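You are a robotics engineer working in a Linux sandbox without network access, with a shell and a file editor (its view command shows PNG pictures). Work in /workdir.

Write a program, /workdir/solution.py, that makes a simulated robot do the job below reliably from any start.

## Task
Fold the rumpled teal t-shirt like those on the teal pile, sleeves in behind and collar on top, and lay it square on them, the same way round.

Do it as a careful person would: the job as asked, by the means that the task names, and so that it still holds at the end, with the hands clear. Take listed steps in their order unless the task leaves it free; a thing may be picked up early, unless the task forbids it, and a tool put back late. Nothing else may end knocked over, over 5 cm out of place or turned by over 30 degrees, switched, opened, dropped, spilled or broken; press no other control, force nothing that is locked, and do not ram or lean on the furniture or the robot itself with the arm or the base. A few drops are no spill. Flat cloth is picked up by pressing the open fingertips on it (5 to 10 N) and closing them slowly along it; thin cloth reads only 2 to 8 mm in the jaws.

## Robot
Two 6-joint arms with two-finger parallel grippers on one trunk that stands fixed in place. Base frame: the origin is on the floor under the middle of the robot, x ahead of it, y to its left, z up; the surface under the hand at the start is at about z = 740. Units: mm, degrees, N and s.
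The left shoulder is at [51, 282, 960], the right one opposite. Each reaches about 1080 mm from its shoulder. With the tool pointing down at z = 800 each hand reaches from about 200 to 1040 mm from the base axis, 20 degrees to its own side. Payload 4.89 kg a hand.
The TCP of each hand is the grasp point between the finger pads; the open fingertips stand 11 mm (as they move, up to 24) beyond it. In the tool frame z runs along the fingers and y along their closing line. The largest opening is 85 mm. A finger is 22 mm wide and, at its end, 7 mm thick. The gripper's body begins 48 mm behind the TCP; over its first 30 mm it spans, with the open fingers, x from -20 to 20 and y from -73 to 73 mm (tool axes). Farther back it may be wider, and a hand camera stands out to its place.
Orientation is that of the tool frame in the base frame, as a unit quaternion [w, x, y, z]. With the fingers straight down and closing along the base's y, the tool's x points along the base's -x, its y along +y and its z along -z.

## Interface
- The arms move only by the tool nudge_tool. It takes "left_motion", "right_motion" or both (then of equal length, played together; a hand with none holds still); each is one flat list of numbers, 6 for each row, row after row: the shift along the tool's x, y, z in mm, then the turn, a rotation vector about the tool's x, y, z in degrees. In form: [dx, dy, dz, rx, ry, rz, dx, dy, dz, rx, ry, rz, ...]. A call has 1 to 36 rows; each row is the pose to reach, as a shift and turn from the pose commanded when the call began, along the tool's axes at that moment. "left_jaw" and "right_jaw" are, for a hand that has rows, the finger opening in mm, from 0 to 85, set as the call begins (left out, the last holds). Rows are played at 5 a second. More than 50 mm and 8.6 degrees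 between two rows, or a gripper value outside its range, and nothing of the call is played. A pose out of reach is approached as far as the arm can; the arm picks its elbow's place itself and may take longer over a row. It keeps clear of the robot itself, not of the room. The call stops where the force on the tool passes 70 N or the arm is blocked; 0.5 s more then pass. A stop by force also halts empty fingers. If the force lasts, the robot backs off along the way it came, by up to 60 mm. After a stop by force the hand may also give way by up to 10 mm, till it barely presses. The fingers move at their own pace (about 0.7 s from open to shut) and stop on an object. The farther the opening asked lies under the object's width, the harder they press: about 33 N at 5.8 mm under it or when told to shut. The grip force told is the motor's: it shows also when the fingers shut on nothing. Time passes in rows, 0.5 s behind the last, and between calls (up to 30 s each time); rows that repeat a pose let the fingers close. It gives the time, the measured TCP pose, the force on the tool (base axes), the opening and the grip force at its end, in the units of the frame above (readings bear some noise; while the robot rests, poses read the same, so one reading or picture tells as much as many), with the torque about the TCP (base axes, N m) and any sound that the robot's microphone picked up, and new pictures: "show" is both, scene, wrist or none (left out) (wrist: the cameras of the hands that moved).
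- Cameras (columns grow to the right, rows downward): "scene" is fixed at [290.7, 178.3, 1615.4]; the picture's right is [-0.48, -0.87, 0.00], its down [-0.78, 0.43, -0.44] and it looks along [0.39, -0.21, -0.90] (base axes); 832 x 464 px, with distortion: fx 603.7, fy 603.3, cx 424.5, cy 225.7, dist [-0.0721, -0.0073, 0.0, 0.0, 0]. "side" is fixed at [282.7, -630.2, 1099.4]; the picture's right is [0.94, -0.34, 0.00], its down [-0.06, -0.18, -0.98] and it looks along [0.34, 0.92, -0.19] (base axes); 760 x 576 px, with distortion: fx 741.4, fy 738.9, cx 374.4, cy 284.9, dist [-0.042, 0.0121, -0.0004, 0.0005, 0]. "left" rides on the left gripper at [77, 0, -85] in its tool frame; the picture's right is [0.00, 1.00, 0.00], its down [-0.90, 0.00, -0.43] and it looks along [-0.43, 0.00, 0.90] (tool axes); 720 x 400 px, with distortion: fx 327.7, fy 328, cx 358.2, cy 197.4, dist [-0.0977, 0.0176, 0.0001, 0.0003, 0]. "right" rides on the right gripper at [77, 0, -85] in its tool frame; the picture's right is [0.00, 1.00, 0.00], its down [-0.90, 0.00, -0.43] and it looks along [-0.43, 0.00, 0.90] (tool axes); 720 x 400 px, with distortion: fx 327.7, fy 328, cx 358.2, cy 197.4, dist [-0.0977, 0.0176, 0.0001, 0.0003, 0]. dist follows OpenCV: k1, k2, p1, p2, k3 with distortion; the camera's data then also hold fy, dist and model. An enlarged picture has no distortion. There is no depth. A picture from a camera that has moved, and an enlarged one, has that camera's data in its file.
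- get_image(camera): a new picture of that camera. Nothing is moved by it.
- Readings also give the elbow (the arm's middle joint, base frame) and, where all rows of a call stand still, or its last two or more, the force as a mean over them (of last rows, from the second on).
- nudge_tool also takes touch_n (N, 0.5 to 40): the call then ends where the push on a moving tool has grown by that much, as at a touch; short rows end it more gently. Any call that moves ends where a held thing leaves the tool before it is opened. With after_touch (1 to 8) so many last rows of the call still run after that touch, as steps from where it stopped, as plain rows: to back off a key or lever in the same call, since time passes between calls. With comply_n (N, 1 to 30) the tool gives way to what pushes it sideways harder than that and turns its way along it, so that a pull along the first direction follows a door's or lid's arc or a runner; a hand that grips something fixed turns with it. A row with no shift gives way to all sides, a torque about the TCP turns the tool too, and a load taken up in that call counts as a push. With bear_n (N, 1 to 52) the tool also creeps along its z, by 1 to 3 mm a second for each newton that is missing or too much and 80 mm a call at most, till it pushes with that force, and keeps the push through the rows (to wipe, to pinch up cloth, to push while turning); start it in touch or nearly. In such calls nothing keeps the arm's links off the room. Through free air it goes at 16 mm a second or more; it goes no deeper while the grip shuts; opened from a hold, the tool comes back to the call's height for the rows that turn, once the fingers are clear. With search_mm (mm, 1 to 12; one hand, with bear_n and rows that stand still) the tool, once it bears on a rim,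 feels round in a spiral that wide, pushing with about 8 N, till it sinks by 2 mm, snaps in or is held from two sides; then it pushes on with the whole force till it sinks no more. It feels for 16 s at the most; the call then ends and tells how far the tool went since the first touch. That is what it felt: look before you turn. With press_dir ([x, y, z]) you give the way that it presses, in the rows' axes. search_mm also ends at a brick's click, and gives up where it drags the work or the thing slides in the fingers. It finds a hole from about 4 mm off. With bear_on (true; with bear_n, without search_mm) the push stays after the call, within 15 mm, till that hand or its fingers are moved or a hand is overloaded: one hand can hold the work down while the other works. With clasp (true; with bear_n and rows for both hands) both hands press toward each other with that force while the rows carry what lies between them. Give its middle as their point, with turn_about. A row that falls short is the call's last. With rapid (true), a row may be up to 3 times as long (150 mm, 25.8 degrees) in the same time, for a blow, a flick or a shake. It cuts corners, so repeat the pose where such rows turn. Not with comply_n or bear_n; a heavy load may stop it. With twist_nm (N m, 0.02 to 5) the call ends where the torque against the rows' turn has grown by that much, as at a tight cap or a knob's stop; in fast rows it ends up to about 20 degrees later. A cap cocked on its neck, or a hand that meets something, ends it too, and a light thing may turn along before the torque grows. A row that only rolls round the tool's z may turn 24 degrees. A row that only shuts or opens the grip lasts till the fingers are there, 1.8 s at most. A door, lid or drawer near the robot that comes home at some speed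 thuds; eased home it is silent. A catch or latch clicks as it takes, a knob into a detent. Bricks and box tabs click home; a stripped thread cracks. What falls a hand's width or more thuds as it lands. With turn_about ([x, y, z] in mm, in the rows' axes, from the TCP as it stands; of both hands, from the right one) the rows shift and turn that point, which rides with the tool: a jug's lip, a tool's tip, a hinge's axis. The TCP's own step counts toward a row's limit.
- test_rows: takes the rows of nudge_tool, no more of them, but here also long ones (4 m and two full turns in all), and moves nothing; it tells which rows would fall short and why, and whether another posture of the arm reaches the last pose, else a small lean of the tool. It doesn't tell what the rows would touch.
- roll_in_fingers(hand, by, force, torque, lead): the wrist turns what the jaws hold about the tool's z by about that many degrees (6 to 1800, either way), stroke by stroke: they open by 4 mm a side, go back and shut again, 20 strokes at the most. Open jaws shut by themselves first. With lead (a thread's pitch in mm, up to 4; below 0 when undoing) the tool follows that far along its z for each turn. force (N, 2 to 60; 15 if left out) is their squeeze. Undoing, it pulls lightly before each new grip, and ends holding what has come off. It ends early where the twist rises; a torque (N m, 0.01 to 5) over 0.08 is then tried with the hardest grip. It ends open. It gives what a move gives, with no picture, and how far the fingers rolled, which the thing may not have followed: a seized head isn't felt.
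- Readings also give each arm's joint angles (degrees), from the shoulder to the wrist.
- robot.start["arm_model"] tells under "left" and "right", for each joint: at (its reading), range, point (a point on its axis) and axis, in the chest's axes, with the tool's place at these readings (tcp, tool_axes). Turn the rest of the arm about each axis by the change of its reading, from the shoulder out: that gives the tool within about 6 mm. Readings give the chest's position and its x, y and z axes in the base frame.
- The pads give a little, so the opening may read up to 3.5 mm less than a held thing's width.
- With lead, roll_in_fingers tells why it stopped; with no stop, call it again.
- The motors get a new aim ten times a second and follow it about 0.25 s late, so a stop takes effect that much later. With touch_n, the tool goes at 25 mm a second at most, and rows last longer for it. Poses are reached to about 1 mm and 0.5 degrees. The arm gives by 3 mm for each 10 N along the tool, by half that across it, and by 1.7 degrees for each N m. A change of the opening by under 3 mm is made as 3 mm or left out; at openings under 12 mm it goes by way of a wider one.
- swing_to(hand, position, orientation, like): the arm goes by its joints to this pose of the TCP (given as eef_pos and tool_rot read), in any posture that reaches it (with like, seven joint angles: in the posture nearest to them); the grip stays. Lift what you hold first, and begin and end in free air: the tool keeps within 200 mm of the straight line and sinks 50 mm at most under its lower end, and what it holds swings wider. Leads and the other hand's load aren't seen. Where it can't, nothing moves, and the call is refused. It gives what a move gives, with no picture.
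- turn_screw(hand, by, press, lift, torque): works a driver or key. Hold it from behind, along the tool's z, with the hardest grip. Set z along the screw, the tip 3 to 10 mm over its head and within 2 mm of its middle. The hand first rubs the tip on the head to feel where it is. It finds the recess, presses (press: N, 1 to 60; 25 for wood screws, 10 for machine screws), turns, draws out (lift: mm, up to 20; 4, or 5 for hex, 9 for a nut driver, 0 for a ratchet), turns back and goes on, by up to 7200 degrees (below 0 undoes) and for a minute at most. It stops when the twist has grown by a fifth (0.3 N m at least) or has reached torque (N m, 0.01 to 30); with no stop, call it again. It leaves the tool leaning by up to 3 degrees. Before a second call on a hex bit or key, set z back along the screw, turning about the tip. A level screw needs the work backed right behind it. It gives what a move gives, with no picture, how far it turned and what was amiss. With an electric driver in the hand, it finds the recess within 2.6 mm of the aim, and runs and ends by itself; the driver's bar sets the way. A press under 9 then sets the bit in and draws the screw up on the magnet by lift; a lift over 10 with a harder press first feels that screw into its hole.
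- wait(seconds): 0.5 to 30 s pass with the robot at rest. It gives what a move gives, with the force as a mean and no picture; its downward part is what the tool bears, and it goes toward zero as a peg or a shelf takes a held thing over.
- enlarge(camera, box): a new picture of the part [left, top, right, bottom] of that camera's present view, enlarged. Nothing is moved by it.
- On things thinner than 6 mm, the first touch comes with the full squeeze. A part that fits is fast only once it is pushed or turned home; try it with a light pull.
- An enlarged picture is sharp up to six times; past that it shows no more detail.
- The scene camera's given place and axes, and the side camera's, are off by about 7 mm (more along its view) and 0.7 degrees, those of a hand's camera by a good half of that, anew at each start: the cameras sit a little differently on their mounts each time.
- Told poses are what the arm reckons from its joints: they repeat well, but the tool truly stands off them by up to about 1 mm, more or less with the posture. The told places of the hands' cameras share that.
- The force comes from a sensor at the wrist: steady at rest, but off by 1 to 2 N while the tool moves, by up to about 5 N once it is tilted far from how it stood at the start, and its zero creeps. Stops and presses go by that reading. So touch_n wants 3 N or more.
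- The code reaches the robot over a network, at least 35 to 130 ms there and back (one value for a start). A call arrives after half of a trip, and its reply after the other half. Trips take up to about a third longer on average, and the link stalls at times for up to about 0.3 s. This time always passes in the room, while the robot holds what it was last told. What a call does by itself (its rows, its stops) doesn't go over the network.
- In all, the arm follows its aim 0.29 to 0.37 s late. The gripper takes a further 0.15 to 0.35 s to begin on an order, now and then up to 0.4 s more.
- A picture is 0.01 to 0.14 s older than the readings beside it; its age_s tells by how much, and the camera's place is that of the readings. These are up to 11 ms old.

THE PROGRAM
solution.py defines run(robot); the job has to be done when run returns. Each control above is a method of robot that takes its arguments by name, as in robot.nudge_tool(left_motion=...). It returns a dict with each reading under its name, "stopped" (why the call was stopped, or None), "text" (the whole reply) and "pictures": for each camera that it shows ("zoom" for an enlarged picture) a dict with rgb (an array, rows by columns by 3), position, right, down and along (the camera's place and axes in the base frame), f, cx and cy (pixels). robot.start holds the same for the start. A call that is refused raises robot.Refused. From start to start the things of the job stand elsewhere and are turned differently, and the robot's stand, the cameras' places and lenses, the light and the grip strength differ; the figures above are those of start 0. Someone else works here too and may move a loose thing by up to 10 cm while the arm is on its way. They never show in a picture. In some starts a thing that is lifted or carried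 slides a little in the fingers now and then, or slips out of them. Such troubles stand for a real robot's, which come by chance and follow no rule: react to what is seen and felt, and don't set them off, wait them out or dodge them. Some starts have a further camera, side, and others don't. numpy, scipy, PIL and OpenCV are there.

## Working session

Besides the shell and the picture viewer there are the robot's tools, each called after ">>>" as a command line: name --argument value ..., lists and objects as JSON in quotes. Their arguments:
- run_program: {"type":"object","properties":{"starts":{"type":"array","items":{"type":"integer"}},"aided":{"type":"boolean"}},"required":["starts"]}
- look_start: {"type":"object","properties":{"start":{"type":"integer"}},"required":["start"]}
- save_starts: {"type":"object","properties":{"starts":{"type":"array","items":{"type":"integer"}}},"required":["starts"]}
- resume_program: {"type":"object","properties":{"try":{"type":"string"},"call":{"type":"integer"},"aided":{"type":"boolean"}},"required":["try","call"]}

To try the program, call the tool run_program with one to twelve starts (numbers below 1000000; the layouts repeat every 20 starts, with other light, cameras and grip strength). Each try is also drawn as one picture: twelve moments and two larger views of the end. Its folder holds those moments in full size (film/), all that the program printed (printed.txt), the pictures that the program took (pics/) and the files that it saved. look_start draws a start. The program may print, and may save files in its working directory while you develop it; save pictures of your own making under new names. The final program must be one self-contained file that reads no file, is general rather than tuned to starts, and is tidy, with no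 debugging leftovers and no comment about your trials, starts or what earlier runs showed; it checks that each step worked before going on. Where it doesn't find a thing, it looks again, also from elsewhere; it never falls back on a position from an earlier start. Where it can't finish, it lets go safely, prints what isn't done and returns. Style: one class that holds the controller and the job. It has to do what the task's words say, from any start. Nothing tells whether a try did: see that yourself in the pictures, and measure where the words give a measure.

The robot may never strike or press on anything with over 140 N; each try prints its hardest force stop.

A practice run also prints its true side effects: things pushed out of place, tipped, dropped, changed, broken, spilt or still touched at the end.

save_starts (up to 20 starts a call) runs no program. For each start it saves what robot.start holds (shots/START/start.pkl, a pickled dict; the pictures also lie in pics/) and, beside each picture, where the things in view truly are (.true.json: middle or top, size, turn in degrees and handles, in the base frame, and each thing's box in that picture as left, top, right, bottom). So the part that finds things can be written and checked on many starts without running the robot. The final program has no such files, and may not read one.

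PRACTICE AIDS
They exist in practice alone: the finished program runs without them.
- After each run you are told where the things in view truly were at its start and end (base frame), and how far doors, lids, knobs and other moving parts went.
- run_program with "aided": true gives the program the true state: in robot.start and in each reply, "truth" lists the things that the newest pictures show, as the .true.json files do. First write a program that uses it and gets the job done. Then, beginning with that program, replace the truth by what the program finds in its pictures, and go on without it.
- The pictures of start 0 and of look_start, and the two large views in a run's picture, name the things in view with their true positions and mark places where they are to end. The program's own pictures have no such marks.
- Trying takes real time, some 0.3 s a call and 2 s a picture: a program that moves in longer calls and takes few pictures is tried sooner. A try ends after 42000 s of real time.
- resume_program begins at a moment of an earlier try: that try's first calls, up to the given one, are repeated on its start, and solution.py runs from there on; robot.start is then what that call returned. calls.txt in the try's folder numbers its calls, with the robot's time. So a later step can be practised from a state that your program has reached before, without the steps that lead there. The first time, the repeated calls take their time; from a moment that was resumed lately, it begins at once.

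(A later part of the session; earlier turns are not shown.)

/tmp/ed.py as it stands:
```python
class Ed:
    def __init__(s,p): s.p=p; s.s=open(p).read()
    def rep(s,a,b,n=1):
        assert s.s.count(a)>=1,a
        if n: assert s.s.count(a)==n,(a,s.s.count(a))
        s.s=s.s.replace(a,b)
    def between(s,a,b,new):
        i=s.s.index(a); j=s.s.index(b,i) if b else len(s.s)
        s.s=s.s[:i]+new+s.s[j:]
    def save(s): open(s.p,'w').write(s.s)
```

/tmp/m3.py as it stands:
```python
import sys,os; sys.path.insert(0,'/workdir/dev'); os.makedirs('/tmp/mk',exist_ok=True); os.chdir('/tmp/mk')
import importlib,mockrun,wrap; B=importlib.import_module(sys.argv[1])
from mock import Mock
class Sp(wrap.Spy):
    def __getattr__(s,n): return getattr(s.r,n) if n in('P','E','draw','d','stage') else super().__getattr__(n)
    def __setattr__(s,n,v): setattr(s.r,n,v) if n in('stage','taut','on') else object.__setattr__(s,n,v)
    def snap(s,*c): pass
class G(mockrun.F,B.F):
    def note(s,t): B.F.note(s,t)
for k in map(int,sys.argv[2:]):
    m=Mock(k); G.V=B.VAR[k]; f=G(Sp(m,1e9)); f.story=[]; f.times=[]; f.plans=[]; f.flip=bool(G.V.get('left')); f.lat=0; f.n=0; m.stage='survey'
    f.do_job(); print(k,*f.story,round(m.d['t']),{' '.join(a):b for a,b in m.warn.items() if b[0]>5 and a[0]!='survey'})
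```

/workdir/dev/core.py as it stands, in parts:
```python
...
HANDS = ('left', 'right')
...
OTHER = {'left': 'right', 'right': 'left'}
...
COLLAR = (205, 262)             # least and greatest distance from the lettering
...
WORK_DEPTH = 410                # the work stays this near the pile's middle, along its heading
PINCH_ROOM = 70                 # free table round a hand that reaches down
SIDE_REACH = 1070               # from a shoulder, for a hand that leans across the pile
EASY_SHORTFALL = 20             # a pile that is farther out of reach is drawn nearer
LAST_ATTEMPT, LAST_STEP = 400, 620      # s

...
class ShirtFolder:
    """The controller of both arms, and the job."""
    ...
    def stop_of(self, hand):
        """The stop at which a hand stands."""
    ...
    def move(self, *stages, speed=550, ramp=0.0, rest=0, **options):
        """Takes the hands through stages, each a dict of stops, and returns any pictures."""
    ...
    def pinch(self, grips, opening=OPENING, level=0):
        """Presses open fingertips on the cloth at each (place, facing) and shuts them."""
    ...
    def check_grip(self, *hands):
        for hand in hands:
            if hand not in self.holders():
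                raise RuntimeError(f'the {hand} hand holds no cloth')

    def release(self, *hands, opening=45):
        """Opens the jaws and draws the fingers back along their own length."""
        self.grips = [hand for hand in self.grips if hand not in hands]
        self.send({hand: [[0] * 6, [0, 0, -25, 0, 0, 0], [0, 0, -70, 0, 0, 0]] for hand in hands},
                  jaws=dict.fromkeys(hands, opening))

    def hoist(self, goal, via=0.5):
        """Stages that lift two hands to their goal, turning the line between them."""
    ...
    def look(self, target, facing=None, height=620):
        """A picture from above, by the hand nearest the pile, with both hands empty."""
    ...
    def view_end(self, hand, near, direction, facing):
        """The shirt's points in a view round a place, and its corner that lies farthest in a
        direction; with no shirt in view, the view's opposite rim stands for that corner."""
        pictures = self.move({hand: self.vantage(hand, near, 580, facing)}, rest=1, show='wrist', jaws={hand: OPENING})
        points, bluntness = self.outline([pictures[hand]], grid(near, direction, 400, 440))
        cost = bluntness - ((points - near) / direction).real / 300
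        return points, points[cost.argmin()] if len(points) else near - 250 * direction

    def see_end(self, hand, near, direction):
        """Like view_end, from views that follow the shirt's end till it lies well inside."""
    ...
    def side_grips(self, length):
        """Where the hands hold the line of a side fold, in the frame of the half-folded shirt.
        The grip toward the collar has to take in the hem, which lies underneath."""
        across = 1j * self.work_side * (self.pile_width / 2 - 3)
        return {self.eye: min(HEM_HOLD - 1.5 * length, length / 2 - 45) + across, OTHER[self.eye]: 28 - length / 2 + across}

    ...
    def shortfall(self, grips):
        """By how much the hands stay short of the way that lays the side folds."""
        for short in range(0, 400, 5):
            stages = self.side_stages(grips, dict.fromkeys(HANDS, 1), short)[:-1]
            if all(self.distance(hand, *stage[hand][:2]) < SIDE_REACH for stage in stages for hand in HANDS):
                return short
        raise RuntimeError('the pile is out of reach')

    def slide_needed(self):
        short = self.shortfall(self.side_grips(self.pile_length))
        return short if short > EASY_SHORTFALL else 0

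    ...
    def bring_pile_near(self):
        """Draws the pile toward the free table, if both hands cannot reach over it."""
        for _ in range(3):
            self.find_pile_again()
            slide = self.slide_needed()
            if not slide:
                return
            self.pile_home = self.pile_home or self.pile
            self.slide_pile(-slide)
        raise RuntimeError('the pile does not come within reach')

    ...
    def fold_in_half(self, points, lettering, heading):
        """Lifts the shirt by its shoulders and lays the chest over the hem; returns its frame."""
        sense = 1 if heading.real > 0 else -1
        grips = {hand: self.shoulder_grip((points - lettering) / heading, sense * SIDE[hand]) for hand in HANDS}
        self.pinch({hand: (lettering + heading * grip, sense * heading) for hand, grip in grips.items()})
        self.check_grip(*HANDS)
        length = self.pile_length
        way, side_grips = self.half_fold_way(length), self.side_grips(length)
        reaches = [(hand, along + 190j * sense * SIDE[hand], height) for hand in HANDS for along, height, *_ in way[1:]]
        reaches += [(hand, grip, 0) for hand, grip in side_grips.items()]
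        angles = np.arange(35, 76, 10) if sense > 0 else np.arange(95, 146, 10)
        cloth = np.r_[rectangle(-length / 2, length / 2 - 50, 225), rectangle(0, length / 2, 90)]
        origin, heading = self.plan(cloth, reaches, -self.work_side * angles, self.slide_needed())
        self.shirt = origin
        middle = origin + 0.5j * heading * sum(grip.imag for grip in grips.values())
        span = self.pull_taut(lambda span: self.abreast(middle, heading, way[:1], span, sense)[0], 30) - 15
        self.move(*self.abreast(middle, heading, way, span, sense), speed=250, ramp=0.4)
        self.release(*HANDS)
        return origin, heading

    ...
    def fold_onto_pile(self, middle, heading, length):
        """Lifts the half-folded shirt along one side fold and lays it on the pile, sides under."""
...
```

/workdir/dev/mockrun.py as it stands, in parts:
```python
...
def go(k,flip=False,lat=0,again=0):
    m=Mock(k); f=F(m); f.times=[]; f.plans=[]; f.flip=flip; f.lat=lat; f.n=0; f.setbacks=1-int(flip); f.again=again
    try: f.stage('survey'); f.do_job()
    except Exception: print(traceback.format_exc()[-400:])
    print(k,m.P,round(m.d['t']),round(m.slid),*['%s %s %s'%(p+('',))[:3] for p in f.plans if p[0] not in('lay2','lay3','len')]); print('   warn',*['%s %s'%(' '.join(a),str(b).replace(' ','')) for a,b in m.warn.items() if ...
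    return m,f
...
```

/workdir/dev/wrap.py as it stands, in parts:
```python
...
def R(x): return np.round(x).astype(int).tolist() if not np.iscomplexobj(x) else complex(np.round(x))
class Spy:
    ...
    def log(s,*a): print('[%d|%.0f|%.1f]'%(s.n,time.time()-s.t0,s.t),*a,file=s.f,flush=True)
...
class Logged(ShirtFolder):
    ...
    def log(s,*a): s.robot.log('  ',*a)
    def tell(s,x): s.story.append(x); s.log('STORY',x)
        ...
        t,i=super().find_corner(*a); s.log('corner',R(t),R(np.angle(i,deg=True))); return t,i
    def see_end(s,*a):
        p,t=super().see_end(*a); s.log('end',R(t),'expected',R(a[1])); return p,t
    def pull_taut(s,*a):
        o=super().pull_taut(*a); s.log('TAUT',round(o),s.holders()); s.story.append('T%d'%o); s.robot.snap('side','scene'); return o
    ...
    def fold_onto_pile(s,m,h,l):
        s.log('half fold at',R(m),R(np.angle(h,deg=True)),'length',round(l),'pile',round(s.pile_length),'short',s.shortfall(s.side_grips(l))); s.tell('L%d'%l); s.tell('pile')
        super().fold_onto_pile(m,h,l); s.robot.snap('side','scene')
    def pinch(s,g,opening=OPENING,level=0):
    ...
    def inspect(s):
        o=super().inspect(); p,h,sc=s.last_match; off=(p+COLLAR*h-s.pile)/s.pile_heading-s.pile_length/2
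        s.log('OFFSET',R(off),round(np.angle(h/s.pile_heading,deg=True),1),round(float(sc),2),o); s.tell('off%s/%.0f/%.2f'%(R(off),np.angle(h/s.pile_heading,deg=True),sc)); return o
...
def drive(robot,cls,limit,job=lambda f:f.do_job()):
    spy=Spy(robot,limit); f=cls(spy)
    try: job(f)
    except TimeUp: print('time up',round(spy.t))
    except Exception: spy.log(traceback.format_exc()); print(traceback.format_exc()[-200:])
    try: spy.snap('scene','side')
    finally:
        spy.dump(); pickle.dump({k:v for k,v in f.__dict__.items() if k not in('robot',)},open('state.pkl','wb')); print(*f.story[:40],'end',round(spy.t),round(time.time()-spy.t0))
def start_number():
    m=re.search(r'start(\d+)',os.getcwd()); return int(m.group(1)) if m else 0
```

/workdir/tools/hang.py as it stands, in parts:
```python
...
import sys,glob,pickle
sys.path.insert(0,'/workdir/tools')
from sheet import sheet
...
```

```bash
cd /workdir; python3 - <<'E'
import sys; sys.path.insert(0,'/tmp')
from ed import Ed
e=Ed('dev/core.py')
e.rep("""        reaches += [(hand, grip, 0) for hand, grip in side_grips.items()]
""","""        reaches += [(hand, grip + behind, 0) for hand, grip in side_grips.items() for behind in (0, -CAMERA_ROOM)]
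""")
e.rep("""PINCH_ROOM = 70                 # free table round a hand that reaches down
""","""PINCH_ROOM = 70                 # free table round a hand that reaches down
CAMERA_ROOM = 60                # and so much more on the side of its camera
""")
e.save()
E
cp /tmp/ed.py tools/ed.py; cp /tmp/m3.py tools/m3.py; python3 dev/mockrun.py 0 10 6 3 1 | grep -v lies
```

```text
0 (650+386j) 146 0 tail (282-670j) -45 lay1 (-118-446j) 0 half (10-366j) 95 room -94 18
   warn
0 (650+386j) 154 0 tail (234-238j) 45 lay1 (-118-446j) 0 half (42-382j) 75 room -32 26
   warn
10 (800+386j) 146 0 tail (228-686j) -45 lay1 (-156-446j) 0 half (-76-334j) 95 room -182 -14
   warn
10 (800+386j) 153 0 tail (228-238j) 35 lay1 (-156-446j) 0 half (-76-382j) 75 room -152 26
   warn
6 (700+536j) 167 -1 tail (248-724j) -45 lay1 (-72-452j) 0 half (8-452j) 95 room -84 25 slide -80  slide 77 
   warn
6 (700+536j) 174 -1 tail (248-244j) 45 lay1 (-72-452j) 0 half (8-516j) 75 room -48 81 slide -80  slide 77 
   warn
3 (750+586j) 169 -3 tail (230-790j) -45 lay1 (-138-438j) 0 half (-26-502j) 95 room -132 -6 slide -160  slide 157 
   warn
3 (750+586j) 175 -3 tail (246-246j) 45 lay1 (-138-438j) 0 half (-42-534j) 75 room -118 18 slide -160  slide 157 
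   warn
1 (600+736j) 171 -2 tail (316-700j) -25 lay1 (-116-444j) 0 half (44-572j) 95 room -60 -5 slide -230  slide 228 
   warn
1 (600+736j) 178 -2 tail (236-252j) 45 lay1 (-116-444j) 0 half (-4-572j) 75 room -78 -13 slide -230  slide 228 
   warn pile right orange (25,153,-525,12,92,-753,12)
[('survey', 0), ('heap', 27), ('tail', 37), ('lay1', 52), ('lay2', 71), ('lay3', 94), ('half', 106), ('slide', 126), ('after', 136), ('pile', 140), ('end', 154), ('slide', 157), ('after', 168)]
```

```bash
cd /workdir; sed -i 's/angles = np.arange(35, 76, 10) if sense > 0/angles = np.arange(35, 86, 10) if sense > 0/' dev/core.py; cat > /tmp/m4.py <<'E'
import sys; sys.path.insert(0,'/workdir/dev')
from mockrun import *
for k in map(int,sys.argv[1:]): go(k,True,-170)
E
python3 /tmp/m4.py 0 2 4 10 17 14 13 6 3 1 16 | grep -v lies
```

```text
0 (650+386j) 154 0 tail (234-238j) 45 lay1 (-118-446j) 0 half (58-398j) 85 room -36 50
   warn half arms5-0 (16,-144,-579,305,226,-611,305) half arms4-0 (17,-141,-543,273,229,-576,273)
2 (450+386j) 153 0 tail (322-270j) 45 lay1 (-110-446j) 0 half (98-430j) 85 room -36 81
   warn half arms7-0 (26,-93,-479,487,277,-512,487) half arms4-1 (6,-101,-580,382,268,-612,382) half arms4-0 (18,-104,-613,347,265,-645,347)
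4 (550+386j) 154 0 tail (238-254j) 45 lay1 (-114-446j) 0 half (94-430j) 65 room -22 60
   warn
10 (800+386j) 153 0 tail (228-238j) 35 lay1 (-156-446j) 0 half (-76-398j) 85 room -171 49
   warn half arms4-0 (9,-273,-544,273,96,-576,273)
17 (750+436j) 153 0 tail (230-224j) 45 lay1 (-106-448j) 0 half (-26-448j) 85 room -122 98
   warn half arms4-0 (10,-225,-593,274,145,-625,274)
14 (800+436j) 173 -2 tail (212-224j) 45 lay1 (-156-448j) 0 half (-76-448j) 85 room -160 60 slide -40  slide 38 
   warn half arms4-0 (10,-275,-593,273,95,-626,273)
13 (750+486j) 174 -2 tail (246-242j) 45 lay1 (-122-450j) 0 half (-26-498j) 85 room -118 95 slide -55  slide 53 
   warn half arms4-0 (10,-225,-643,273,145,-675,273)
6 (700+536j) 174 -1 tail (248-244j) 45 lay1 (-72-452j) 0 half (8-532j) 85 room -82 105 slide -80  slide 77 
   warn half arms5-0 (12,-194,-712,303,176,-744,303) half arms4-0 (10,-191,-676,272,179,-709,272)
3 (750+586j) 175 -3 tail (246-246j) 45 lay1 (-138-438j) 0 half (-42-550j) 85 room -138 41 slide -160  slide 157 
   warn
1 (600+736j) 179 -2 tail (236-252j) 45 lay1 (-116-444j) 0 half (-4-572j) 85 room -98 -5 slide -230  slide 228 
   warn
16 (700+436j) 153 0 tail (248-240j) 45 lay1 (-104-448j) 0 half (8-448j) 85 room -88 100
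   warn half arms5-0 (16,-194,-629,305,176,-661,305) half arms4-0 (17,-191,-593,273,179,-626,273)
```

```bash
cd /workdir; python3 - <<'E'
import sys; sys.path.insert(0,'/workdir/tools')
from ed import Ed
e=Ed('dev/core.py')
e.rep("""        angles = np.arange(35, 86, 10) if sense > 0 else np.arange(95, 146, 10)
""","""        slide = self.slide_needed()
        angles = np.arange(35, 86 if slide > LONG_SLIDE else 76, 10) if sense > 0 else np.arange(95, 146, 10)
""")
e.rep("-self.work_side * angles, self.slide_needed())","-self.work_side * angles, slide)")
e.rep("""LAST_ATTEMPT,""","""LONG_SLIDE = 120                # and past this, little room is left beside it
LAST_ATTEMPT,""")
e.save()
e=Ed('dev/wrap.py')
e.rep("""    def see_end(s,*a):
        p,t=super().see_end(*a); s.log('end',R(t),'expected',R(a[1])); return p,t
""","""    def view_end(s,*a):
        p,t=super().view_end(*a); s.log('end',R(t),'expected',R(a[1])); return p,t
""")
e.rep("off=(p+COLLAR*h-s.pile)","off=(p+s.collar*h-s.pile)")
e.rep("'short',s.shortfall(s.side_grips(l)));","'short',s.shortfall(s.side_grips(l)),'collar',round(s.collar));")
e.rep("super().fold_onto_pile(m,h,l); s.robot.snap('side','scene')","s.side_folds(m,h,l); s.robot.snap('side','scene')\n    def side_folds(s,*a): super().fold_onto_pile(*a)")
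e.save()
E
cat > dev/batch6.py <<'E'
from wrap import *
# variants of the side lay: lag factor, common shift, far hand's drop, speed
W={'d':dict(),'l4':dict(lag=.4),'l15':dict(lag=1.5),'s-30':dict(shift=-30),'drop':dict(drop=30,lag=.6),'slow':dict(speed=130),'n+':dict(shift=20,lag=1.35),
   'low':dict(back=(10,95)),'high':dict(back=(-15,160))}
ORD=[('d','l4','l15','s-30','drop','d'),('d','l15','n+','low','high','d'),('d','drop','slow','l15','l4','d')]
VAR={k:dict(order=ORD[i%3]) for i,k in enumerate((0,1,2,3,4,5,6,7,8,10,13,17))}
class F(Logged):
    W={}
    def side_way(s):
        w=super().side_way(); w[:,4]*=s.W.get('lag',1); w[1:5,0]+=s.W.get('shift',0)
        if 'back' in s.W: w[5,:2]=s.W['back']; w[5,1]+=s.pile_top
        return w
    def side_stages(s,*a):
        st=super().side_stages(*a); far=OTHER[s.eye]
        for x in st[:5]: x[far]=(x[far][0]+2*s.W.get('drop',0)/30*s.pile_heading,x[far][1]-s.W.get('drop',0),*x[far][2:])
        return st
    def side_folds(s,middle,heading,length):
        s.W={}; grips=s.side_grips(length); short=s.shortfall(grips)
        s.pinch({hand:(middle+heading*grip,heading) for hand,grip in grips.items()},opening=80); s.check_grip(*HANDS)
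        facings={hand:s.stop_of(hand)[2]/heading*s.pile_heading for hand in HANDS}
        order=list(s.V['order']); s.V['order']=('d',); last=None
        while order:
            if time.time()-s.robot.t0>9000: order=order[-1:]
            name=order.pop(0); s.W=W[name]; st=s.side_stages(grips,facings,short)
            if last is None: s.move(*s.hoist(st[0]),speed=400,ramp=0.6,rest=2)
            else:
                mid={h:(st[0][h][0]+40*s.away,s.pile_top+330,*last[5][h][2:]) for h in HANDS}
                s.move(last[5],mid,st[0],speed=400,ramp=0.4,rest=3)
            s.check_grip(*HANDS)
            ShirtFolder.move(s,*st[1:],speed=s.W.get('speed',250),ramp=0.4); s.robot.snap('side','scene'); s.log('LAY',name); s.story.append(name); last=st
            s.check_grip(*HANDS)
            if len(order)==1 and time.time()-s.robot.t0>9000 and name=='d': break
        s.W={}; s.release(*HANDS,opening=35)
    def close_views(s):
        h=s.pile_heading
        try:
            for along in (110,-110): s.look(s.pile+along*h,h,380)
        except RuntimeError as t: s.log(t)
    def inspect(s):
        o=super().inspect(); s.close_views(); s.tell('t%d'%s.reading['t'])
        if o: s.tell('faults:'+','.join(x.split()[1] for x in o))
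        return o or ['again']
    def note(s,t):
        super().note(t)
        if t=='again': s.setbacks-=1
def run(robot):
    F.V=dict(VAR.get(start_number()%20,VAR[0]))
    drive(robot,F,10300)
E
sed -i "s/G.V=B.VAR\[k\]/G.V=dict(B.VAR[k])/; s/f.flip=bool(G.V.get('left'))/f.flip=True/" tools/m3.py
cat > solution.py <<'E'
import sys
sys.path.insert(0,'/workdir/dev')
from batch6 import run
E
python3 tools/m3.py batch6 0 1 2 2>&1 | tail
```

```text
Not done: again
0 heap tail T780 T718 hem T501 down half T386 L376 pile w2.0/2.0 d l4 l15 s-30 drop d off(12+6j)/0/0.98 t191 !again frompile tail T780 T718 hem T501 down half T387 L374 pile w2.0/2.0 d off(12+6j)/0/0.98 t316 !again frompile tail T780 T718 hem T501 down half T387 L374 pile w2.0/2.0 d off(12+6j)/0/0.98 t441 443 {}
Setback: again
Setback: again
Not done: again
1 heap tail T780 T718 hem T501 down half T386 slide-230 L368 pile w2.0/2.0 d l15 n+ low high d off(4+6j)/0/0.97 t205 slide228 !again frompile tail T780 T718 hem T501 down half T386 slide-230 L366 pile w2.0/2.0 d off(2+6j)/0/0.97 t356 slide228 !again frompile tail T780 T718 hem T501 down half T387 slide-230 L363 pile w2.0/2.0 d off6j/0/0.97 t506 slide228 520 {'pile arms0-7': (6, 87, -337, 543, -143, -388, 543)}
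Setback: again
Setback: again
Not done: again
2 heap tail T780 T718 hem T501 down half T386 L375 pile w2.0/2.0 d drop slow l15 l4 d off(14+4j)/-0/0.98 t193 !again frompile tail T780 T718 hem T501 down half T386 L375 pile w2.0/2.0 d off(14+4j)/-0/0.98 t317 !again frompile tail T780 T718 hem T501 down half T387 L375 pile w2.0/2.0 d off(14+4j)/-0/0.98 t440 441 {'pile arms0-3': (14, 71, 116, 293, -153, 93, 293)}
```

>>> run_program --starts '[120,121,122,123,124,125,126,127,128,130,133,137]' --aided true

```text
start 120: the program ran to its end; ended at 200 s after 130 calls; force stops 0; side effects: none; picture: runs/012_start120/film.png
truly, at the start (base frame, mm): teal t-shirt middle [675.0, -2.0, 779.0], its own corners (two of the hem, then the upper outer ends) [[587.0, 97.0, 742.0], [644.0, 37.0, 742.0], [631.0, -55.0, 741.0], [664.0, 143.0, 741.0]], the middle of its top edge [776.0, -69.0, 742.0], 14% lying open; orange remover bottle middle [730.0, -470.0, 790.0], turned -90.0 degrees; folded teal t-shirt middle [650.0, 386.0, 769.0], turned -89.0 degrees; folded teal t-shirt middle [656.0, 378.0, 749.0], turned -91.0 degrees; green tape roll middle [662.0, -505.0, 749.0], turned -90.0 degrees; yellow cloth middle [528.0, -504.0, 762.0], its own corners [[473.0, -500.0, 741.0], [504.0, -613.0, 741.0], [477.0, -513.0, 794.0], [563.0, -360.0, 741.0]], 26% lying open; red dust blower middle [650.0, -595.0, 800.0], turned -90.0 degrees; blue spray bottle middle [730.0, -600.0, 799.0], turned -90.0 degrees
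truly, at the end (base frame, mm): teal t-shirt middle [628.0, 364.0, 794.0], its own corners (two of the hem, then the upper outer ends) [[740.0, 361.0, 781.0], [726.0, 271.0, 797.0], [642.0, 297.0, 794.0], [663.0, 280.0, 780.0]], the middle of its top edge [807.0, 398.0, 781.0], 26% lying open; folded teal t-shirt middle [650.0, 386.0, 769.0], turned -89.0 degrees; folded teal t-shirt middle [656.0, 378.0, 749.0], turned -91.0 degrees
time up 200
heap tail T816 T732 hem T462 down half T346 L357 pile w9.5/9.9 d l4 d end 200 10355

start 121: the program ran to its end; ended at 253 s after 162 calls; force stops 0; side effects: shirt is still touched; picture: runs/012_start121/film.png
truly, at the start (base frame, mm): teal t-shirt middle [564.0, 389.0, 779.0], its own corners (two of the hem, then the upper outer ends) [[443.0, 443.0, 742.0], [519.0, 412.0, 742.0], [546.0, 323.0, 741.0], [494.0, 517.0, 741.0]], the middle of its top edge [684.0, 370.0, 742.0], 14% lying open; orange remover bottle middle [680.0, -120.0, 790.0], turned -90.0 degrees; yellow cloth middle [478.0, -154.0, 762.0], its own corners [[423.0, -150.0, 741.0], [454.0, -263.0, 741.0], [427.0, -163.0, 794.0], [513.0, -9.0, 741.0]], 26% lying open; green tape roll middle [612.0, -155.0, 749.0], turned -90.0 degrees; folded teal t-shirt middle [600.0, 736.0, 769.0], turned -89.0 degrees; folded teal t-shirt middle [606.0, 728.0, 749.0], turned -91.0 degrees; red dust blower middle [600.0, -245.0, 800.0], turned -90.0 degrees; blue spray bottle middle [680.0, -250.0, 799.0], turned -90.0 degrees
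truly, at the end (base frame, mm): teal t-shirt middle [663.0, 310.0, 773.0], its own corners (two of the hem, then the upper outer ends) [[529.0, 127.0, 742.0], [762.0, 425.0, 743.0], [654.0, 384.0, 769.0], [556.0, 196.0, 741.0]], the middle of its top edge [522.0, 256.0, 759.0], 22% lying open; orange remover bottle middle [680.0, -120.0, 790.0], turned -90.0 degrees; green tape roll middle [612.0, -155.0, 749.0], turned -90.0 degrees; yellow cloth middle [479.0, -153.0, 761.0], its own corners [[423.0, -149.0, 741.0], [454.0, -263.0, 741.0], [427.0, -163.0, 794.0], [512.0, -9.0, 741.0]], 27% lying open; red dust blower middle [600.0, -245.0, 800.0], turned -90.0 degrees; blue spray bottle middle [680.0, -250.0, 799.0], turned -90.0 degrees; folded teal t-shirt middle [610.0, 732.0, 769.0], turned -92.0 degrees; folded teal t-shirt middle [617.0, 718.0, 749.0], turned -92.0 degrees
Setback: stopped in row 2 (left hand): the held thing left the tool; the commanded pose is now the measured one
Setback: the left hand fell short
time up 253
heap tail T785 T736 hem T458 down half T422 slide-225 L341 pile w6.1/8.0 slide228 !stopped in row 2 (left hand) !the left hand fell short heap tail end 253 10418

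start 122: the program ran to its end; ended at 204 s after 140 calls; force stops 1, the hardest at 70 N; side effects: shirt is still touched; picture: runs/012_start122/film.png
truly, at the start (base frame, mm): teal t-shirt middle [393.0, -30.0, 779.0], its own corners (two of the hem, then the upper outer ends) [[285.0, 47.0, 742.0], [354.0, 2.0, 742.0], [362.0, -92.0, 741.0], [350.0, 109.0, 741.0]], the middle of its top edge [506.0, -72.0, 742.0], 14% lying open; orange remover bottle middle [530.0, -470.0, 790.0], turned -90.0 degrees; folded teal t-shirt middle [450.0, 386.0, 769.0], turned -89.0 degrees; folded teal t-shirt middle [456.0, 378.0, 749.0], turned -91.0 degrees; green tape roll middle [462.0, -505.0, 749.0], turned -90.0 degrees; blue spray bottle middle [530.0, -600.0, 799.0], turned -90.0 degrees
truly, at the end (base frame, mm): teal t-shirt middle [434.0, 375.0, 792.0], its own corners (two of the hem, then the upper outer ends) [[550.0, 368.0, 781.0], [562.0, 339.0, 781.0], [501.0, 438.0, 791.0], [479.0, 298.0, 780.0]], the middle of its top edge [616.0, 378.0, 781.0], 26% lying open; folded teal t-shirt middle [449.0, 386.0, 769.0], turned -89.0 degrees; folded teal t-shirt middle [456.0, 378.0, 749.0], turned -91.0 degrees; red dust blower middle [450.0, -595.0, 800.0], turned -90.0 degrees; yellow cloth middle [328.0, -504.0, 762.0], its own corners [[273.0, -500.0, 741.0], [304.0, -613.0, 741.0], [277.0, -513.0, 794.0], [363.0, -359.0, 741.0]], 26% lying open; orange remover bottle middle [530.0, -470.0, 790.0], turned -90.0 degrees; blue spray bottle middle [530.0, -600.0, 799.0], turned -90.0 degrees; green tape roll middle [462.0, -505.0, 749.0], turned -90.0 degrees
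Setback: again
time up 204
heap tail T790 T714 hem T458 down half T384 L361 pile w6.6/7.3 d drop d off(12-7j)/-1/0.93 t192 !again frompile tail end 204 10519

start 123: the program ran to its end; ended at 241 s after 156 calls; force stops 0; side effects: shirt is still touched; picture: runs/012_start123/film.png
truly, at the start (base frame, mm): teal t-shirt middle [743.0, 203.0, 779.0], its own corners (two of the hem, then the upper outer ends) [[617.0, 242.0, 742.0], [696.0, 220.0, 742.0], [733.0, 134.0, 741.0], [659.0, 321.0, 741.0]], the middle of its top edge [864.0, 198.0, 742.0], 14% lying open; yellow cloth middle [628.0, -304.0, 762.0], its own corners [[573.0, -300.0, 741.0], [604.0, -413.0, 741.0], [577.0, -314.0, 794.0], [663.0, -160.0, 741.0]], 26% lying open; green tape roll middle [762.0, -305.0, 749.0], turned -90.0 degrees; orange remover bottle middle [830.0, -270.0, 790.0], turned -90.0 degrees; folded teal t-shirt middle [750.0, 586.0, 769.0], turned -89.0 degrees; folded teal t-shirt middle [756.0, 578.0, 749.0], turned -91.0 degrees
truly, at the end (base frame, mm): teal t-shirt middle [995.0, -199.0, 1017.0], its own corners (two of the hem, then the upper outer ends) [[1005.0, -246.0, 876.0], [1009.0, -177.0, 917.0], [1009.0, -205.0, 990.0], [961.0, -216.0, 802.0]], the middle of its top edge [1024.0, -145.0, 882.0], 9% lying open
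Setback: the left hand fell short
time up 240
heap tail T807 T736 hem T476 down half T345 slide-150 L350 pile w12.0/7.9 d slide150 !the left hand fell short heap tail end 240 10319

start 124: the program ran to its end; ended at 201 s after 139 calls; force stops 0; side effects: none; picture: runs/012_start124/film.png
truly, at the start (base frame, mm): teal t-shirt middle [526.0, 4.0, 779.0], its own corners (two of the hem, then the upper outer ends) [[439.0, 105.0, 742.0], [495.0, 44.0, 742.0], [480.0, -48.0, 741.0], [518.0, 149.0, 741.0]], the middle of its top edge [626.0, -65.0, 742.0], 14% lying open; folded teal t-shirt middle [550.0, 386.0, 769.0], turned -89.0 degrees; folded teal t-shirt middle [556.0, 378.0, 749.0], turned -91.0 degrees; orange remover bottle middle [630.0, -470.0, 790.0], turned -90.0 degrees
truly, at the end (base frame, mm): teal t-shirt middle [528.0, 369.0, 793.0], its own corners (two of the hem, then the upper outer ends) [[616.0, 341.0, 783.0], [641.0, 272.0, 786.0], [601.0, 432.0, 789.0], [571.0, 272.0, 780.0]], the middle of its top edge [711.0, 396.0, 781.0], 26% lying open; folded teal t-shirt middle [550.0, 386.0, 769.0], turned -89.0 degrees; folded teal t-shirt middle [556.0, 378.0, 749.0], turned -91.0 degrees; yellow cloth middle [428.0, -504.0, 762.0], its own corners [[373.0, -500.0, 741.0], [404.0, -613.0, 741.0], [377.0, -513.0, 794.0], [463.0, -359.0, 741.0]], 26% lying open; red dust blower middle [550.0, -595.0, 800.0], turned -90.0 degrees; green tape roll middle [562.0, -505.0, 749.0], turned -90.0 degrees
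Setback: again
time up 201
heap tail T763 T616 hem T453 down half T407 L377 pile w8.8/7.3 d l15 d off(1+17j)/5/0.92 t198 !again frompile end 201 10307

start 125: the program ran to its end; ended at 214 s after 132 calls; force stops 0; side effects: shirt is still touched; picture: runs/012_start125/film.png
truly, at the start (base frame, mm): teal t-shirt middle [593.0, -7.0, 779.0], its own corners (two of the hem, then the upper outer ends) [[461.0, 0.0, 742.0], [543.0, -2.0, 742.0], [600.0, -76.0, 741.0], [482.0, 87.0, 741.0]], the middle of its top edge [712.0, 17.0, 742.0], 14% lying open; orange remover bottle middle [730.0, -470.0, 790.0], turned -90.0 degrees; folded teal t-shirt middle [650.0, 386.0, 769.0], turned -89.0 degrees; green tape roll middle [662.0, -505.0, 749.0], turned -90.0 degrees; yellow cloth middle [528.0, -504.0, 762.0], its own corners [[473.0, -500.0, 741.0], [504.0, -613.0, 741.0], [477.0, -513.0, 794.0], [563.0, -360.0, 741.0]], 26% lying open; folded teal t-shirt middle [656.0, 378.0, 749.0], turned -91.0 degrees; red dust blower middle [650.0, -595.0, 800.0], turned -90.0 degrees; blue spray bottle middle [730.0, -600.0, 799.0], turned -90.0 degrees
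truly, at the end (base frame, mm): teal t-shirt middle [719.0, 0.0, 752.0], its own corners (two of the hem, then the upper outer ends) [[554.0, 116.0, 742.0], [915.0, 88.0, 742.0], [886.0, -34.0, 745.0], [494.0, 64.0, 741.0]], the middle of its top edge [774.0, 161.0, 742.0], 38% lying open; orange remover bottle middle [730.0, -470.0, 790.0], turned -90.0 degrees; green tape roll middle [662.0, -505.0, 749.0], turned -90.0 degrees; folded teal t-shirt middle [656.0, 378.0, 749.0], turned -91.0 degrees; folded teal t-shirt middle [650.0, 386.0, 769.0], turned -89.0 degrees; yellow cloth middle [528.0, -504.0, 762.0], its own corners [[473.0, -500.0, 741.0], [504.0, -613.0, 741.0], [477.0, -513.0, 794.0], [563.0, -360.0, 741.0]], 26% lying open; blue spray bottle middle [730.0, -600.0, 799.0], turned -90.0 degrees
time up 213
heap tail T774 tail T771 T652 hem T463 down half T387 L354 pile w7.6/7.6 end 213 10436

start 126: the program ran to its end; ended at 254 s after 159 calls; force stops 0; side effects: shirt is still touched; picture: runs/012_start126/film.png
truly, at the start (base frame, mm): teal t-shirt middle [604.0, 124.0, 779.0], its own corners (two of the hem, then the upper outer ends) [[478.0, 164.0, 742.0], [557.0, 142.0, 742.0], [593.0, 56.0, 741.0], [521.0, 243.0, 741.0]], the middle of its top edge [725.0, 118.0, 742.0], 14% lying open; folded teal t-shirt middle [700.0, 536.0, 769.0], turned -89.0 degrees; orange remover bottle middle [780.0, -320.0, 790.0], turned -90.0 degrees; yellow cloth middle [578.0, -354.0, 762.0], its own corners [[523.0, -350.0, 741.0], [554.0, -463.0, 741.0], [527.0, -364.0, 794.0], [613.0, -210.0, 741.0]], 26% lying open; folded teal t-shirt middle [706.0, 528.0, 749.0], turned -91.0 degrees; green tape roll middle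 [712.0, -355.0, 749.0], turned -90.0 degrees; red dust blower middle [700.0, -445.0, 800.0], turned -90.0 degrees; blue spray bottle middle [780.0, -450.0, 799.0], turned -90.0 degrees
truly, at the end (base frame, mm): teal t-shirt middle [806.0, -36.0, 824.0], its own corners (two of the hem, then the upper outer ends) [[975.0, -185.0, 1181.0], [989.0, -152.0, 750.0], [592.0, 214.0, 741.0], [815.0, -163.0, 741.0]], the middle of its top edge [690.0, 117.0, 742.0], 22% lying open; folded teal t-shirt middle [701.0, 531.0, 749.0], turned -89.0 degrees; folded teal t-shirt middle [697.0, 534.0, 769.0], turned -87.0 degrees
Setback: the left hand fell short
time up 254
heap tail T788 T762 hem T449 down half T378 slide-70 L337 pile w7.6/14.4 d slide67 !the left hand fell short heap tail end 254 10353

start 127: the program ran to its end; ended at 227 s after 151 calls; force stops 0; side effects: shirt is still touched; picture: runs/012_start127/film.png
truly, at the start (base frame, mm): teal t-shirt middle [582.0, -16.0, 779.0], its own corners (two of the hem, then the upper outer ends) [[453.0, 16.0, 742.0], [534.0, -1.0, 742.0], [575.0, -85.0, 741.0], [491.0, 97.0, 741.0]], the middle of its top edge [703.0, -14.0, 742.0], 14% lying open; folded teal t-shirt middle [650.0, 386.0, 769.0], turned -89.0 degrees; folded teal t-shirt middle [656.0, 378.0, 749.0], turned -91.0 degrees
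truly, at the end (base frame, mm): teal t-shirt middle [628.0, 372.0, 794.0], its own corners (two of the hem, then the upper outer ends) [[780.0, 441.0, 781.0], [755.0, 376.0, 785.0], [634.0, 292.0, 803.0], [657.0, 305.0, 780.0]], the middle of its top edge [801.0, 397.0, 781.0], 26% lying open; folded teal t-shirt middle [650.0, 386.0, 769.0], turned -89.0 degrees; folded teal t-shirt middle [656.0, 378.0, 749.0], turned -91.0 degrees; yellow cloth middle [528.0, -504.0, 762.0], its own corners [[473.0, -500.0, 741.0], [504.0, -613.0, 741.0], [477.0, -513.0, 794.0], [562.0, -359.0, 741.0]], 26% lying open
Setback: stopped in row 9 (left hand): the arm was blocked; the commanded pose is now the measured one
time up 227
heap tail T809 T735 hem T486 down half T355 L342 pile w7.3/11.2 d l15 d !stopped in row 9 (left hand) heap frompile end 227 10376

start 128: the program ran to its end; ended at 220 s after 151 calls; force stops 0; side effects: shirt is still touched; picture: runs/012_start128/film.png
truly, at the start (base frame, mm): teal t-shirt middle [603.0, -21.0, 779.0], its own corners (two of the hem, then the upper outer ends) [[510.0, 73.0, 742.0], [570.0, 16.0, 742.0], [561.0, -77.0, 741.0], [585.0, 123.0, 741.0]], the middle of its top edge [708.0, -83.0, 742.0], 14% lying open; orange remover bottle middle [730.0, -470.0, 790.0], turned -90.0 degrees; folded teal t-shirt middle [650.0, 386.0, 769.0], turned -89.0 degrees; folded teal t-shirt middle [656.0, 378.0, 749.0], turned -91.0 degrees; green tape roll middle [662.0, -505.0, 749.0], turned -90.0 degrees; yellow cloth middle [528.0, -504.0, 762.0], its own corners [[473.0, -500.0, 741.0], [504.0, -613.0, 741.0], [477.0, -513.0, 794.0], [563.0, -360.0, 741.0]], 26% lying open
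truly, at the end (base frame, mm): teal t-shirt middle [625.0, 374.0, 794.0], its own corners (two of the hem, then the upper outer ends) [[702.0, 344.0, 788.0], [698.0, 299.0, 788.0], [680.0, 434.0, 795.0], [682.0, 293.0, 780.0]], the middle of its top edge [816.0, 382.0, 781.0], 26% lying open; folded teal t-shirt middle [650.0, 385.0, 769.0], turned -89.0 degrees; folded teal t-shirt middle [656.0, 378.0, 749.0], turned -91.0 degrees; yellow cloth middle [528.0, -504.0, 762.0], its own corners [[473.0, -500.0, 741.0], [504.0, -613.0, 741.0], [477.0, -513.0, 794.0], [563.0, -360.0, 741.0]], 26% lying open
Setback: stopped in row 9 (left hand): the arm was blocked; the commanded pose is now the measured one
time up 220
heap tail T810 T738 hem T486 down half T370 L374 pile w8.1/8.7 d drop d !stopped in row 9 (left hand) heap frompile tail end 220 10579

start 130: the program ran to its end; ended at 236 s after 176 calls; force stops 0; side effects: shirt is still touched; picture: runs/012_start130/film.png
truly, at the start (base frame, mm): teal t-shirt middle [718.0, -35.0, 779.0], its own corners (two of the hem, then the upper outer ends) [[596.0, 17.0, 742.0], [673.0, -13.0, 742.0], [700.0, -102.0, 741.0], [646.0, 91.0, 741.0]], the middle of its top edge [838.0, -52.0, 742.0], 14% lying open
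truly, at the end (base frame, mm): teal t-shirt middle [939.0, 91.0, 850.0], its own corners (two of the hem, then the upper outer ends) [[1067.0, 122.0, 957.0], [1081.0, 117.0, 1104.0], [974.0, -7.0, 741.0], [852.0, 44.0, 741.0]], the middle of its top edge [772.0, -38.0, 755.0], 20% lying open
Setback: the left hand fell short
Setback: the left hand fell short
Setback: the left hand fell short
Setback: the shirt lies out of reach
Setback: the left hand fell short
Setback: the left hand fell short
Setback: the left hand fell short
Setback: the left hand fell short
Setback: the left hand fell short
Setback: the shirt did not open out
time up 235
heap tail !the left hand fell short !the left hand fell short T778 hem T356 down !the shirt lies out of reach heap tail T779 T755 !the shirt did not open out heap tail end 235 10311

start 133: the program ran to its end; ended at 222 s after 142 calls; force stops 0; side effects: none; picture: runs/012_start133/film.png
truly, at the start (base frame, mm): teal t-shirt middle [659.0, 101.0, 779.0], its own corners (two of the hem, then the upper outer ends) [[537.0, 151.0, 742.0], [614.0, 123.0, 742.0], [643.0, 34.0, 741.0], [586.0, 227.0, 741.0]], the middle of its top edge [780.0, 85.0, 742.0], 14% lying open; folded teal t-shirt middle [750.0, 486.0, 769.0], turned -89.0 degrees; folded teal t-shirt middle [756.0, 478.0, 749.0], turned -91.0 degrees; yellow cloth middle [628.0, -404.0, 762.0], its own corners [[573.0, -400.0, 741.0], [604.0, -513.0, 741.0], [577.0, -414.0, 794.0], [663.0, -260.0, 741.0]], 26% lying open; green tape roll middle [762.0, -405.0, 749.0], turned -90.0 degrees
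truly, at the end (base frame, mm): teal t-shirt middle [731.0, 426.0, 795.0], its own corners (two of the hem, then the upper outer ends) [[803.0, 395.0, 784.0], [843.0, 365.0, 790.0], [822.0, 479.0, 790.0], [791.0, 330.0, 780.0]], the middle of its top edge [918.0, 457.0, 781.0], 26% lying open; folded teal t-shirt middle [750.0, 440.0, 769.0], turned -89.0 degrees; folded teal t-shirt middle [758.0, 457.0, 749.0], turned -91.0 degrees
time up 222
heap tail T783 T705 hem T473 down half T378 slide-45 L374 pile w7.2/7.2 d l15 d off(15+10j)/4/0.87 end 222 10311

start 137: the program ran to its end; ended at 217 s after 146 calls; force stops 0; side effects: shirt is still touched; picture: runs/012_start137/film.png
truly, at the start (base frame, mm): teal t-shirt middle [741.0, 40.0, 779.0], its own corners (two of the hem, then the upper outer ends) [[612.0, 67.0, 742.0], [693.0, 53.0, 742.0], [737.0, -29.0, 741.0], [646.0, 150.0, 741.0]], the middle of its top edge [862.0, 46.0, 742.0], 14% lying open; folded teal t-shirt middle [750.0, 436.0, 769.0], turned -89.0 degrees; folded teal t-shirt middle [756.0, 428.0, 749.0], turned -91.0 degrees; yellow cloth middle [628.0, -454.0, 762.0], its own corners [[573.0, -450.0, 741.0], [604.0, -563.0, 741.0], [577.0, -463.0, 794.0], [663.0, -309.0, 741.0]], 26% lying open
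truly, at the end (base frame, mm): teal t-shirt middle [546.0, -252.0, 1240.0], its own corners (two of the hem, then the upper outer ends) [[515.0, -195.0, 872.0], [623.0, -254.0, 957.0], [584.0, -272.0, 1419.0], [569.0, -219.0, 1113.0]], the middle of its top edge [602.0, -241.0, 1485.0], 6% lying open
Setback: again
time up 217
heap tail T806 T724 hem T482 down half T402 L345 pile w5.9/9.0 d drop d off(-3+9j)/5/0.91 t202 !again frompile tail end 217 10482
```

```bash
cd /workdir; cp dev/core.py dev/core_b6.py; for r in 121 123 126 127 128 130 122; do echo == $r; grep -B4 -E 'TROUBLE' runs/012_start$r/log.txt | grep -v TRUTH | cut -c1-330 | head -24; done; grep -B3 -A3 -i 'force' runs/012_start122/log.txt | grep -v TRUTH | cut -c1-300
```

```text
== 121
[126|8461|205.2] try_to/put_pile_back/slide_pile L[584, 326, 760] F[0, 1, 0] w84.7 R[390, -359, 1162] F[0, 0, -1] w45.2 
[127|8630|209.1] try_to/put_pile_back/slide_pile L[591, 579, 766] F[0, -7, 14] w88.2 R[390, -360, 1162] F[0, 0, 0] w45.2 
[130|8641|210.6] try_to/put_pile_back/slide_pile/try_to L[590, 558, 932] F[0, 0, 0] w84.7 R[390, -360, 1162] F[0, 0, 0] w45.2 stopped in row 2 (left hand): the held thing left the tool; the commanded pose is now the measured one
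[130|8641|210.6]    TROUBLE stopped in row 2 (left hand): the held thing left the tool; the commanded pose is now the measured one
[133|8647|211.7] try_to/put_pile_back/slide_pile L[591, 556, 1000] F[0, 0, 0] w84.7 R[390, -359, 1162] F[0, 0, 0] w45.2 
[134|8653|214.1] try_to/put_pile_back/see_pile/look L[536, 736, 1275] F[0, 0, 0] w84.7 R[390, -360, 1160] F[0, 0, 0] w45.2 
[135|8654|214.1]    match (521+734j) -2.3 1.0
[135|8654|214.1]    pile seen (604+731j) -2.3 1.0
[135|8654|214.1]    TROUBLE the left hand fell short
== 123
[139|9728|219.8] try_to/put_pile_back/slide_pile L[738, 403, 999] F[0, 0, -1] w85.2 R[389, -358, 1161] F[0, 1, 0] w45.1 
[140|9734|222.1] try_to/put_pile_back/see_pile/look L[681, 582, 1276] F[0, -1, 0] w85.2 R[390, -360, 1159] F[0, 0, 0] w45.1 
[141|9735|222.1]    match (662+581j) -1.8 0.99
[141|9735|222.1]    pile seen (748+578j) -1.8 0.99
[141|9735|222.1]    TROUBLE the left hand fell short
== 126
[136|9543|221.2] try_to/put_pile_back/slide_pile L[695, 356, 1001] F[-1, 0, -1] w84.8 R[391, -361, 1158] F[0, 0, 0] w44.8 
[137|9547|223.5] try_to/put_pile_back/see_pile/look L[631, 533, 1275] F[0, 0, 0] w84.8 R[390, -361, 1160] F[0, 0, 0] w44.8 
[138|9549|223.5]    match (608+530j) 3.0 0.99
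[138|9549|223.5]    pile seen (693+534j) 3.0 0.99
[138|9549|223.5]    TROUBLE the left hand fell short
== 127
[133|10120|208.2] try_to/let_go/release L[644, 446, 1339] F[0, 0, -1] w45.1 R[390, -472, 1158] F[0, 0, 0] w34.6 
[134|10125|210.0] try_to/let_go L[390, 361, 1160] F[0, 0, 0] w45.1 R[390, -472, 1158] F[0, 1, 0] w34.6 
[135|10130|211.8] try_to/let_go/release L[390, 361, 1160] F[0, 0, 0] w45.1 R[388, -474, 1227] F[0, 1, 0] w44.8 
[136|10133|212.9] try_to/let_go L[390, 361, 1160] F[0, 0, 0] w45.1 R[390, -484, 1161] F[0, 0, 0] w44.8 
[136|10133|212.9]    TROUBLE stopped in row 9 (left hand): the arm was blocked; the commanded pose is now the measured one
== 128
[131|9891|194.9] try_to/let_go/release L[644, 446, 1344] F[0, -1, 0] w45.5 R[392, -482, 1159] F[0, 0, 0] w35.1 
[132|9896|196.7] try_to/let_go L[390, 358, 1161] F[0, -1, 0] w45.5 R[392, -481, 1159] F[0, 0, 0] w35.1 
[133|9903|199.1] try_to/let_go/release L[390, 358, 1161] F[0, 0, 0] w45.5 R[391, -484, 1230] F[0, 0, 0] w45.2 
[134|9906|199.9] try_to/let_go L[390, 358, 1161] F[0, 0, 0] w45.5 R[391, -488, 1161] F[0, 0, 0] w45.2 
[134|9906|199.9]    TROUBLE stopped in row 9 (left hand): the arm was blocked; the commanded pose is now the measured one
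== 130
[32|1434|57.0]    plan (644-76j) 2
[33|1599|58.7] attempt/lay_out/pull_taut L[1065, 218, 1328] F[-6, 2, -2] w4.0 R[695, -145, 1089] F[0, 0, -1] w4.0  | left hand out of reach, approached as far as the arm can: row 5 (row 5: joint 3 at its end (1 is at the shoulder); short by 6.0 mm and 0.0 degrees)
[33|1599|58.7]    TROUBLE the left hand fell short
--
[35|1614|58.7]    plan (644-76j) 2
[36|1707|60.2] attempt/lay_out/pull_taut L[1063, 220, 1337] F[-6, 2, -2] w4.0 R[686, -156, 1169] F[1, 0, 0] w4.0  | left hand out of reach, approached as far as the arm can: row 2 (row 2: joint 3 at its end (1 is at the shoulder); short by 20.0 mm and 1.0 degrees)
[36|1707|60.2]    TROUBLE the left hand fell short
--
[38|1724|60.2]    plan (644-76j) 2
[39|1781|61.5] attempt/lay_out/pull_taut L[1055, 224, 1360] F[-5, 1, -2] w4.0 R[678, -168, 1251] F[1, 0, 0] w4.0  | left hand out of reach, approached as far as the arm can: row 2 (row 2: joint 3 at its end (1 is at the shoulder); short by 12.0 mm and 1.0 degrees)
[39|1781|61.5]    TROUBLE the left hand fell short
--
[78|3989|108.8]    match (873-127j) -23.9 0.22
[78|3989|108.8]    hem None
[79|3999|111.4] attempt/lay_out/study_end/take_corners L[624, 22, 1290] F[-1, 0, 0] w44.9 R[938, -112, 1024] F[0, 1, 2] w39.6 
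[79|3999|111.4]    corner (1045-35j) -147
[79|3999|111.4]    TROUBLE the shirt lies out of reach
--
[101|5365|145.2]    plan (644-76j) 2
[102|5509|147.2] attempt/lay_out/pull_taut L[1070, 194, 1301] F[-5, 2, -2] w2.9 R[653, -50, 1064] F[1, 0, -1] w2.0  | left hand out of reach, approached as far as the arm can: row 5 (row 5: joint 3 at its end (1 is at the shoulder); short by 29.0 mm and 1.0 degrees)
[102|5509|147.2]    TROUBLE the left hand fell short
--
[104|5527|147.2]    plan (644-76j) 2
[105|5580|148.4] attempt/lay_out/pull_taut L[1069, 196, 1305] F[-5, 2, -1] w2.9 R[649, -54, 1092] F[0, 0, 0] w2.0  | left hand out of reach, approached as far as the arm can: row 1 (row 1: joint 3 at its end (1 is at the shoulder); short by 6.0 mm and 1.0 degrees)
== 122
[127|9922|188.5]    STORY off(12-7j)/-1/0.93
[128|9928|190.9] attempt/look L[544, 387, 1035] F[0, 0, 0] w35.7 R[390, -495, 1160] F[0, 2, 0] w34.6 
[130|9933|192.5] attempt/look L[325, 382, 1034] F[0, 0, 0] w35.7 R[390, -495, 1159] F[0, 1, 0] w34.6 
[131|9934|192.5]    STORY t192
[131|9934|192.5]    TROUBLE again
[3|17|5.2] attempt/survey/scan L[560, 378, 1341] F[0, -1, -1] w85.0 R[560, -254, 1340] F[-1, -2, 0] w85.0 
[4|23|7.4] attempt/survey/measure_pile/look L[375, 387, 1275] F[0, 0, 0] w85.0 R[391, -399, 1159] F[1, 1, 0] w85.0 
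[6|34|11.0] attempt/survey/feel_height L[549, 86, 803] F[0, 0, 0] w0.0 R[390, -496, 1160] F[0, 1, 0] w85.0 
[7|41|14.0] attempt/survey/feel_height L[549, 86, 764] F[0, 0, 1] w0.0 R[390, -495, 1160] F[1, 1, -1] w85.0 stopped in row 12 (left hand): the force on the tool changed by as much as was asked; the commanded pose now lies on the row's line, as far along as the tool got
[8|44|15.1] attempt/survey/feel_height L[550, 84, 940] F[0, 0, 0] w0.0 R[390, -495, 1160] F[0, 1, -1] w85.0 
[9|48|16.6] attempt/survey/feel_height L[339, 380, 865] F[0, 0, 0] w0.0 R[391, -495, 1160] F[0, 1, 0] w85.0 
[10|61|20.9] attempt/survey/feel_height L[339, 380, 801] F[0, 0, 0] w0.0 R[390, -495, 1160] F[0, 1, -1] w85.0 stopped in row 19 (left hand): the force on the tool passed its limit at 70 N (the readings are from after the stop); the commanded pose is now the measured one
[11|67|22.9] attempt/survey/feel_height L[341, 380, 940] F[0, 0, 0] w0.0 R[390, -495, 1160] F[0, 1, -1] w85.0 
[12|74|24.8] attempt/survey/adjust_eye/measure_pile/look L[373, 381, 1274] F[0, 0, -1] w0.0 R[390, -495, 1160] F[0, 1, 0] w85.0 
[14|87|28.0] attempt/survey/adjust_eye/see_pile/look L[442, 316, 1275] F[0, 0, 0] w0.0 R[390, -495, 1160] F[0, 1, -1] w85.0 
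```

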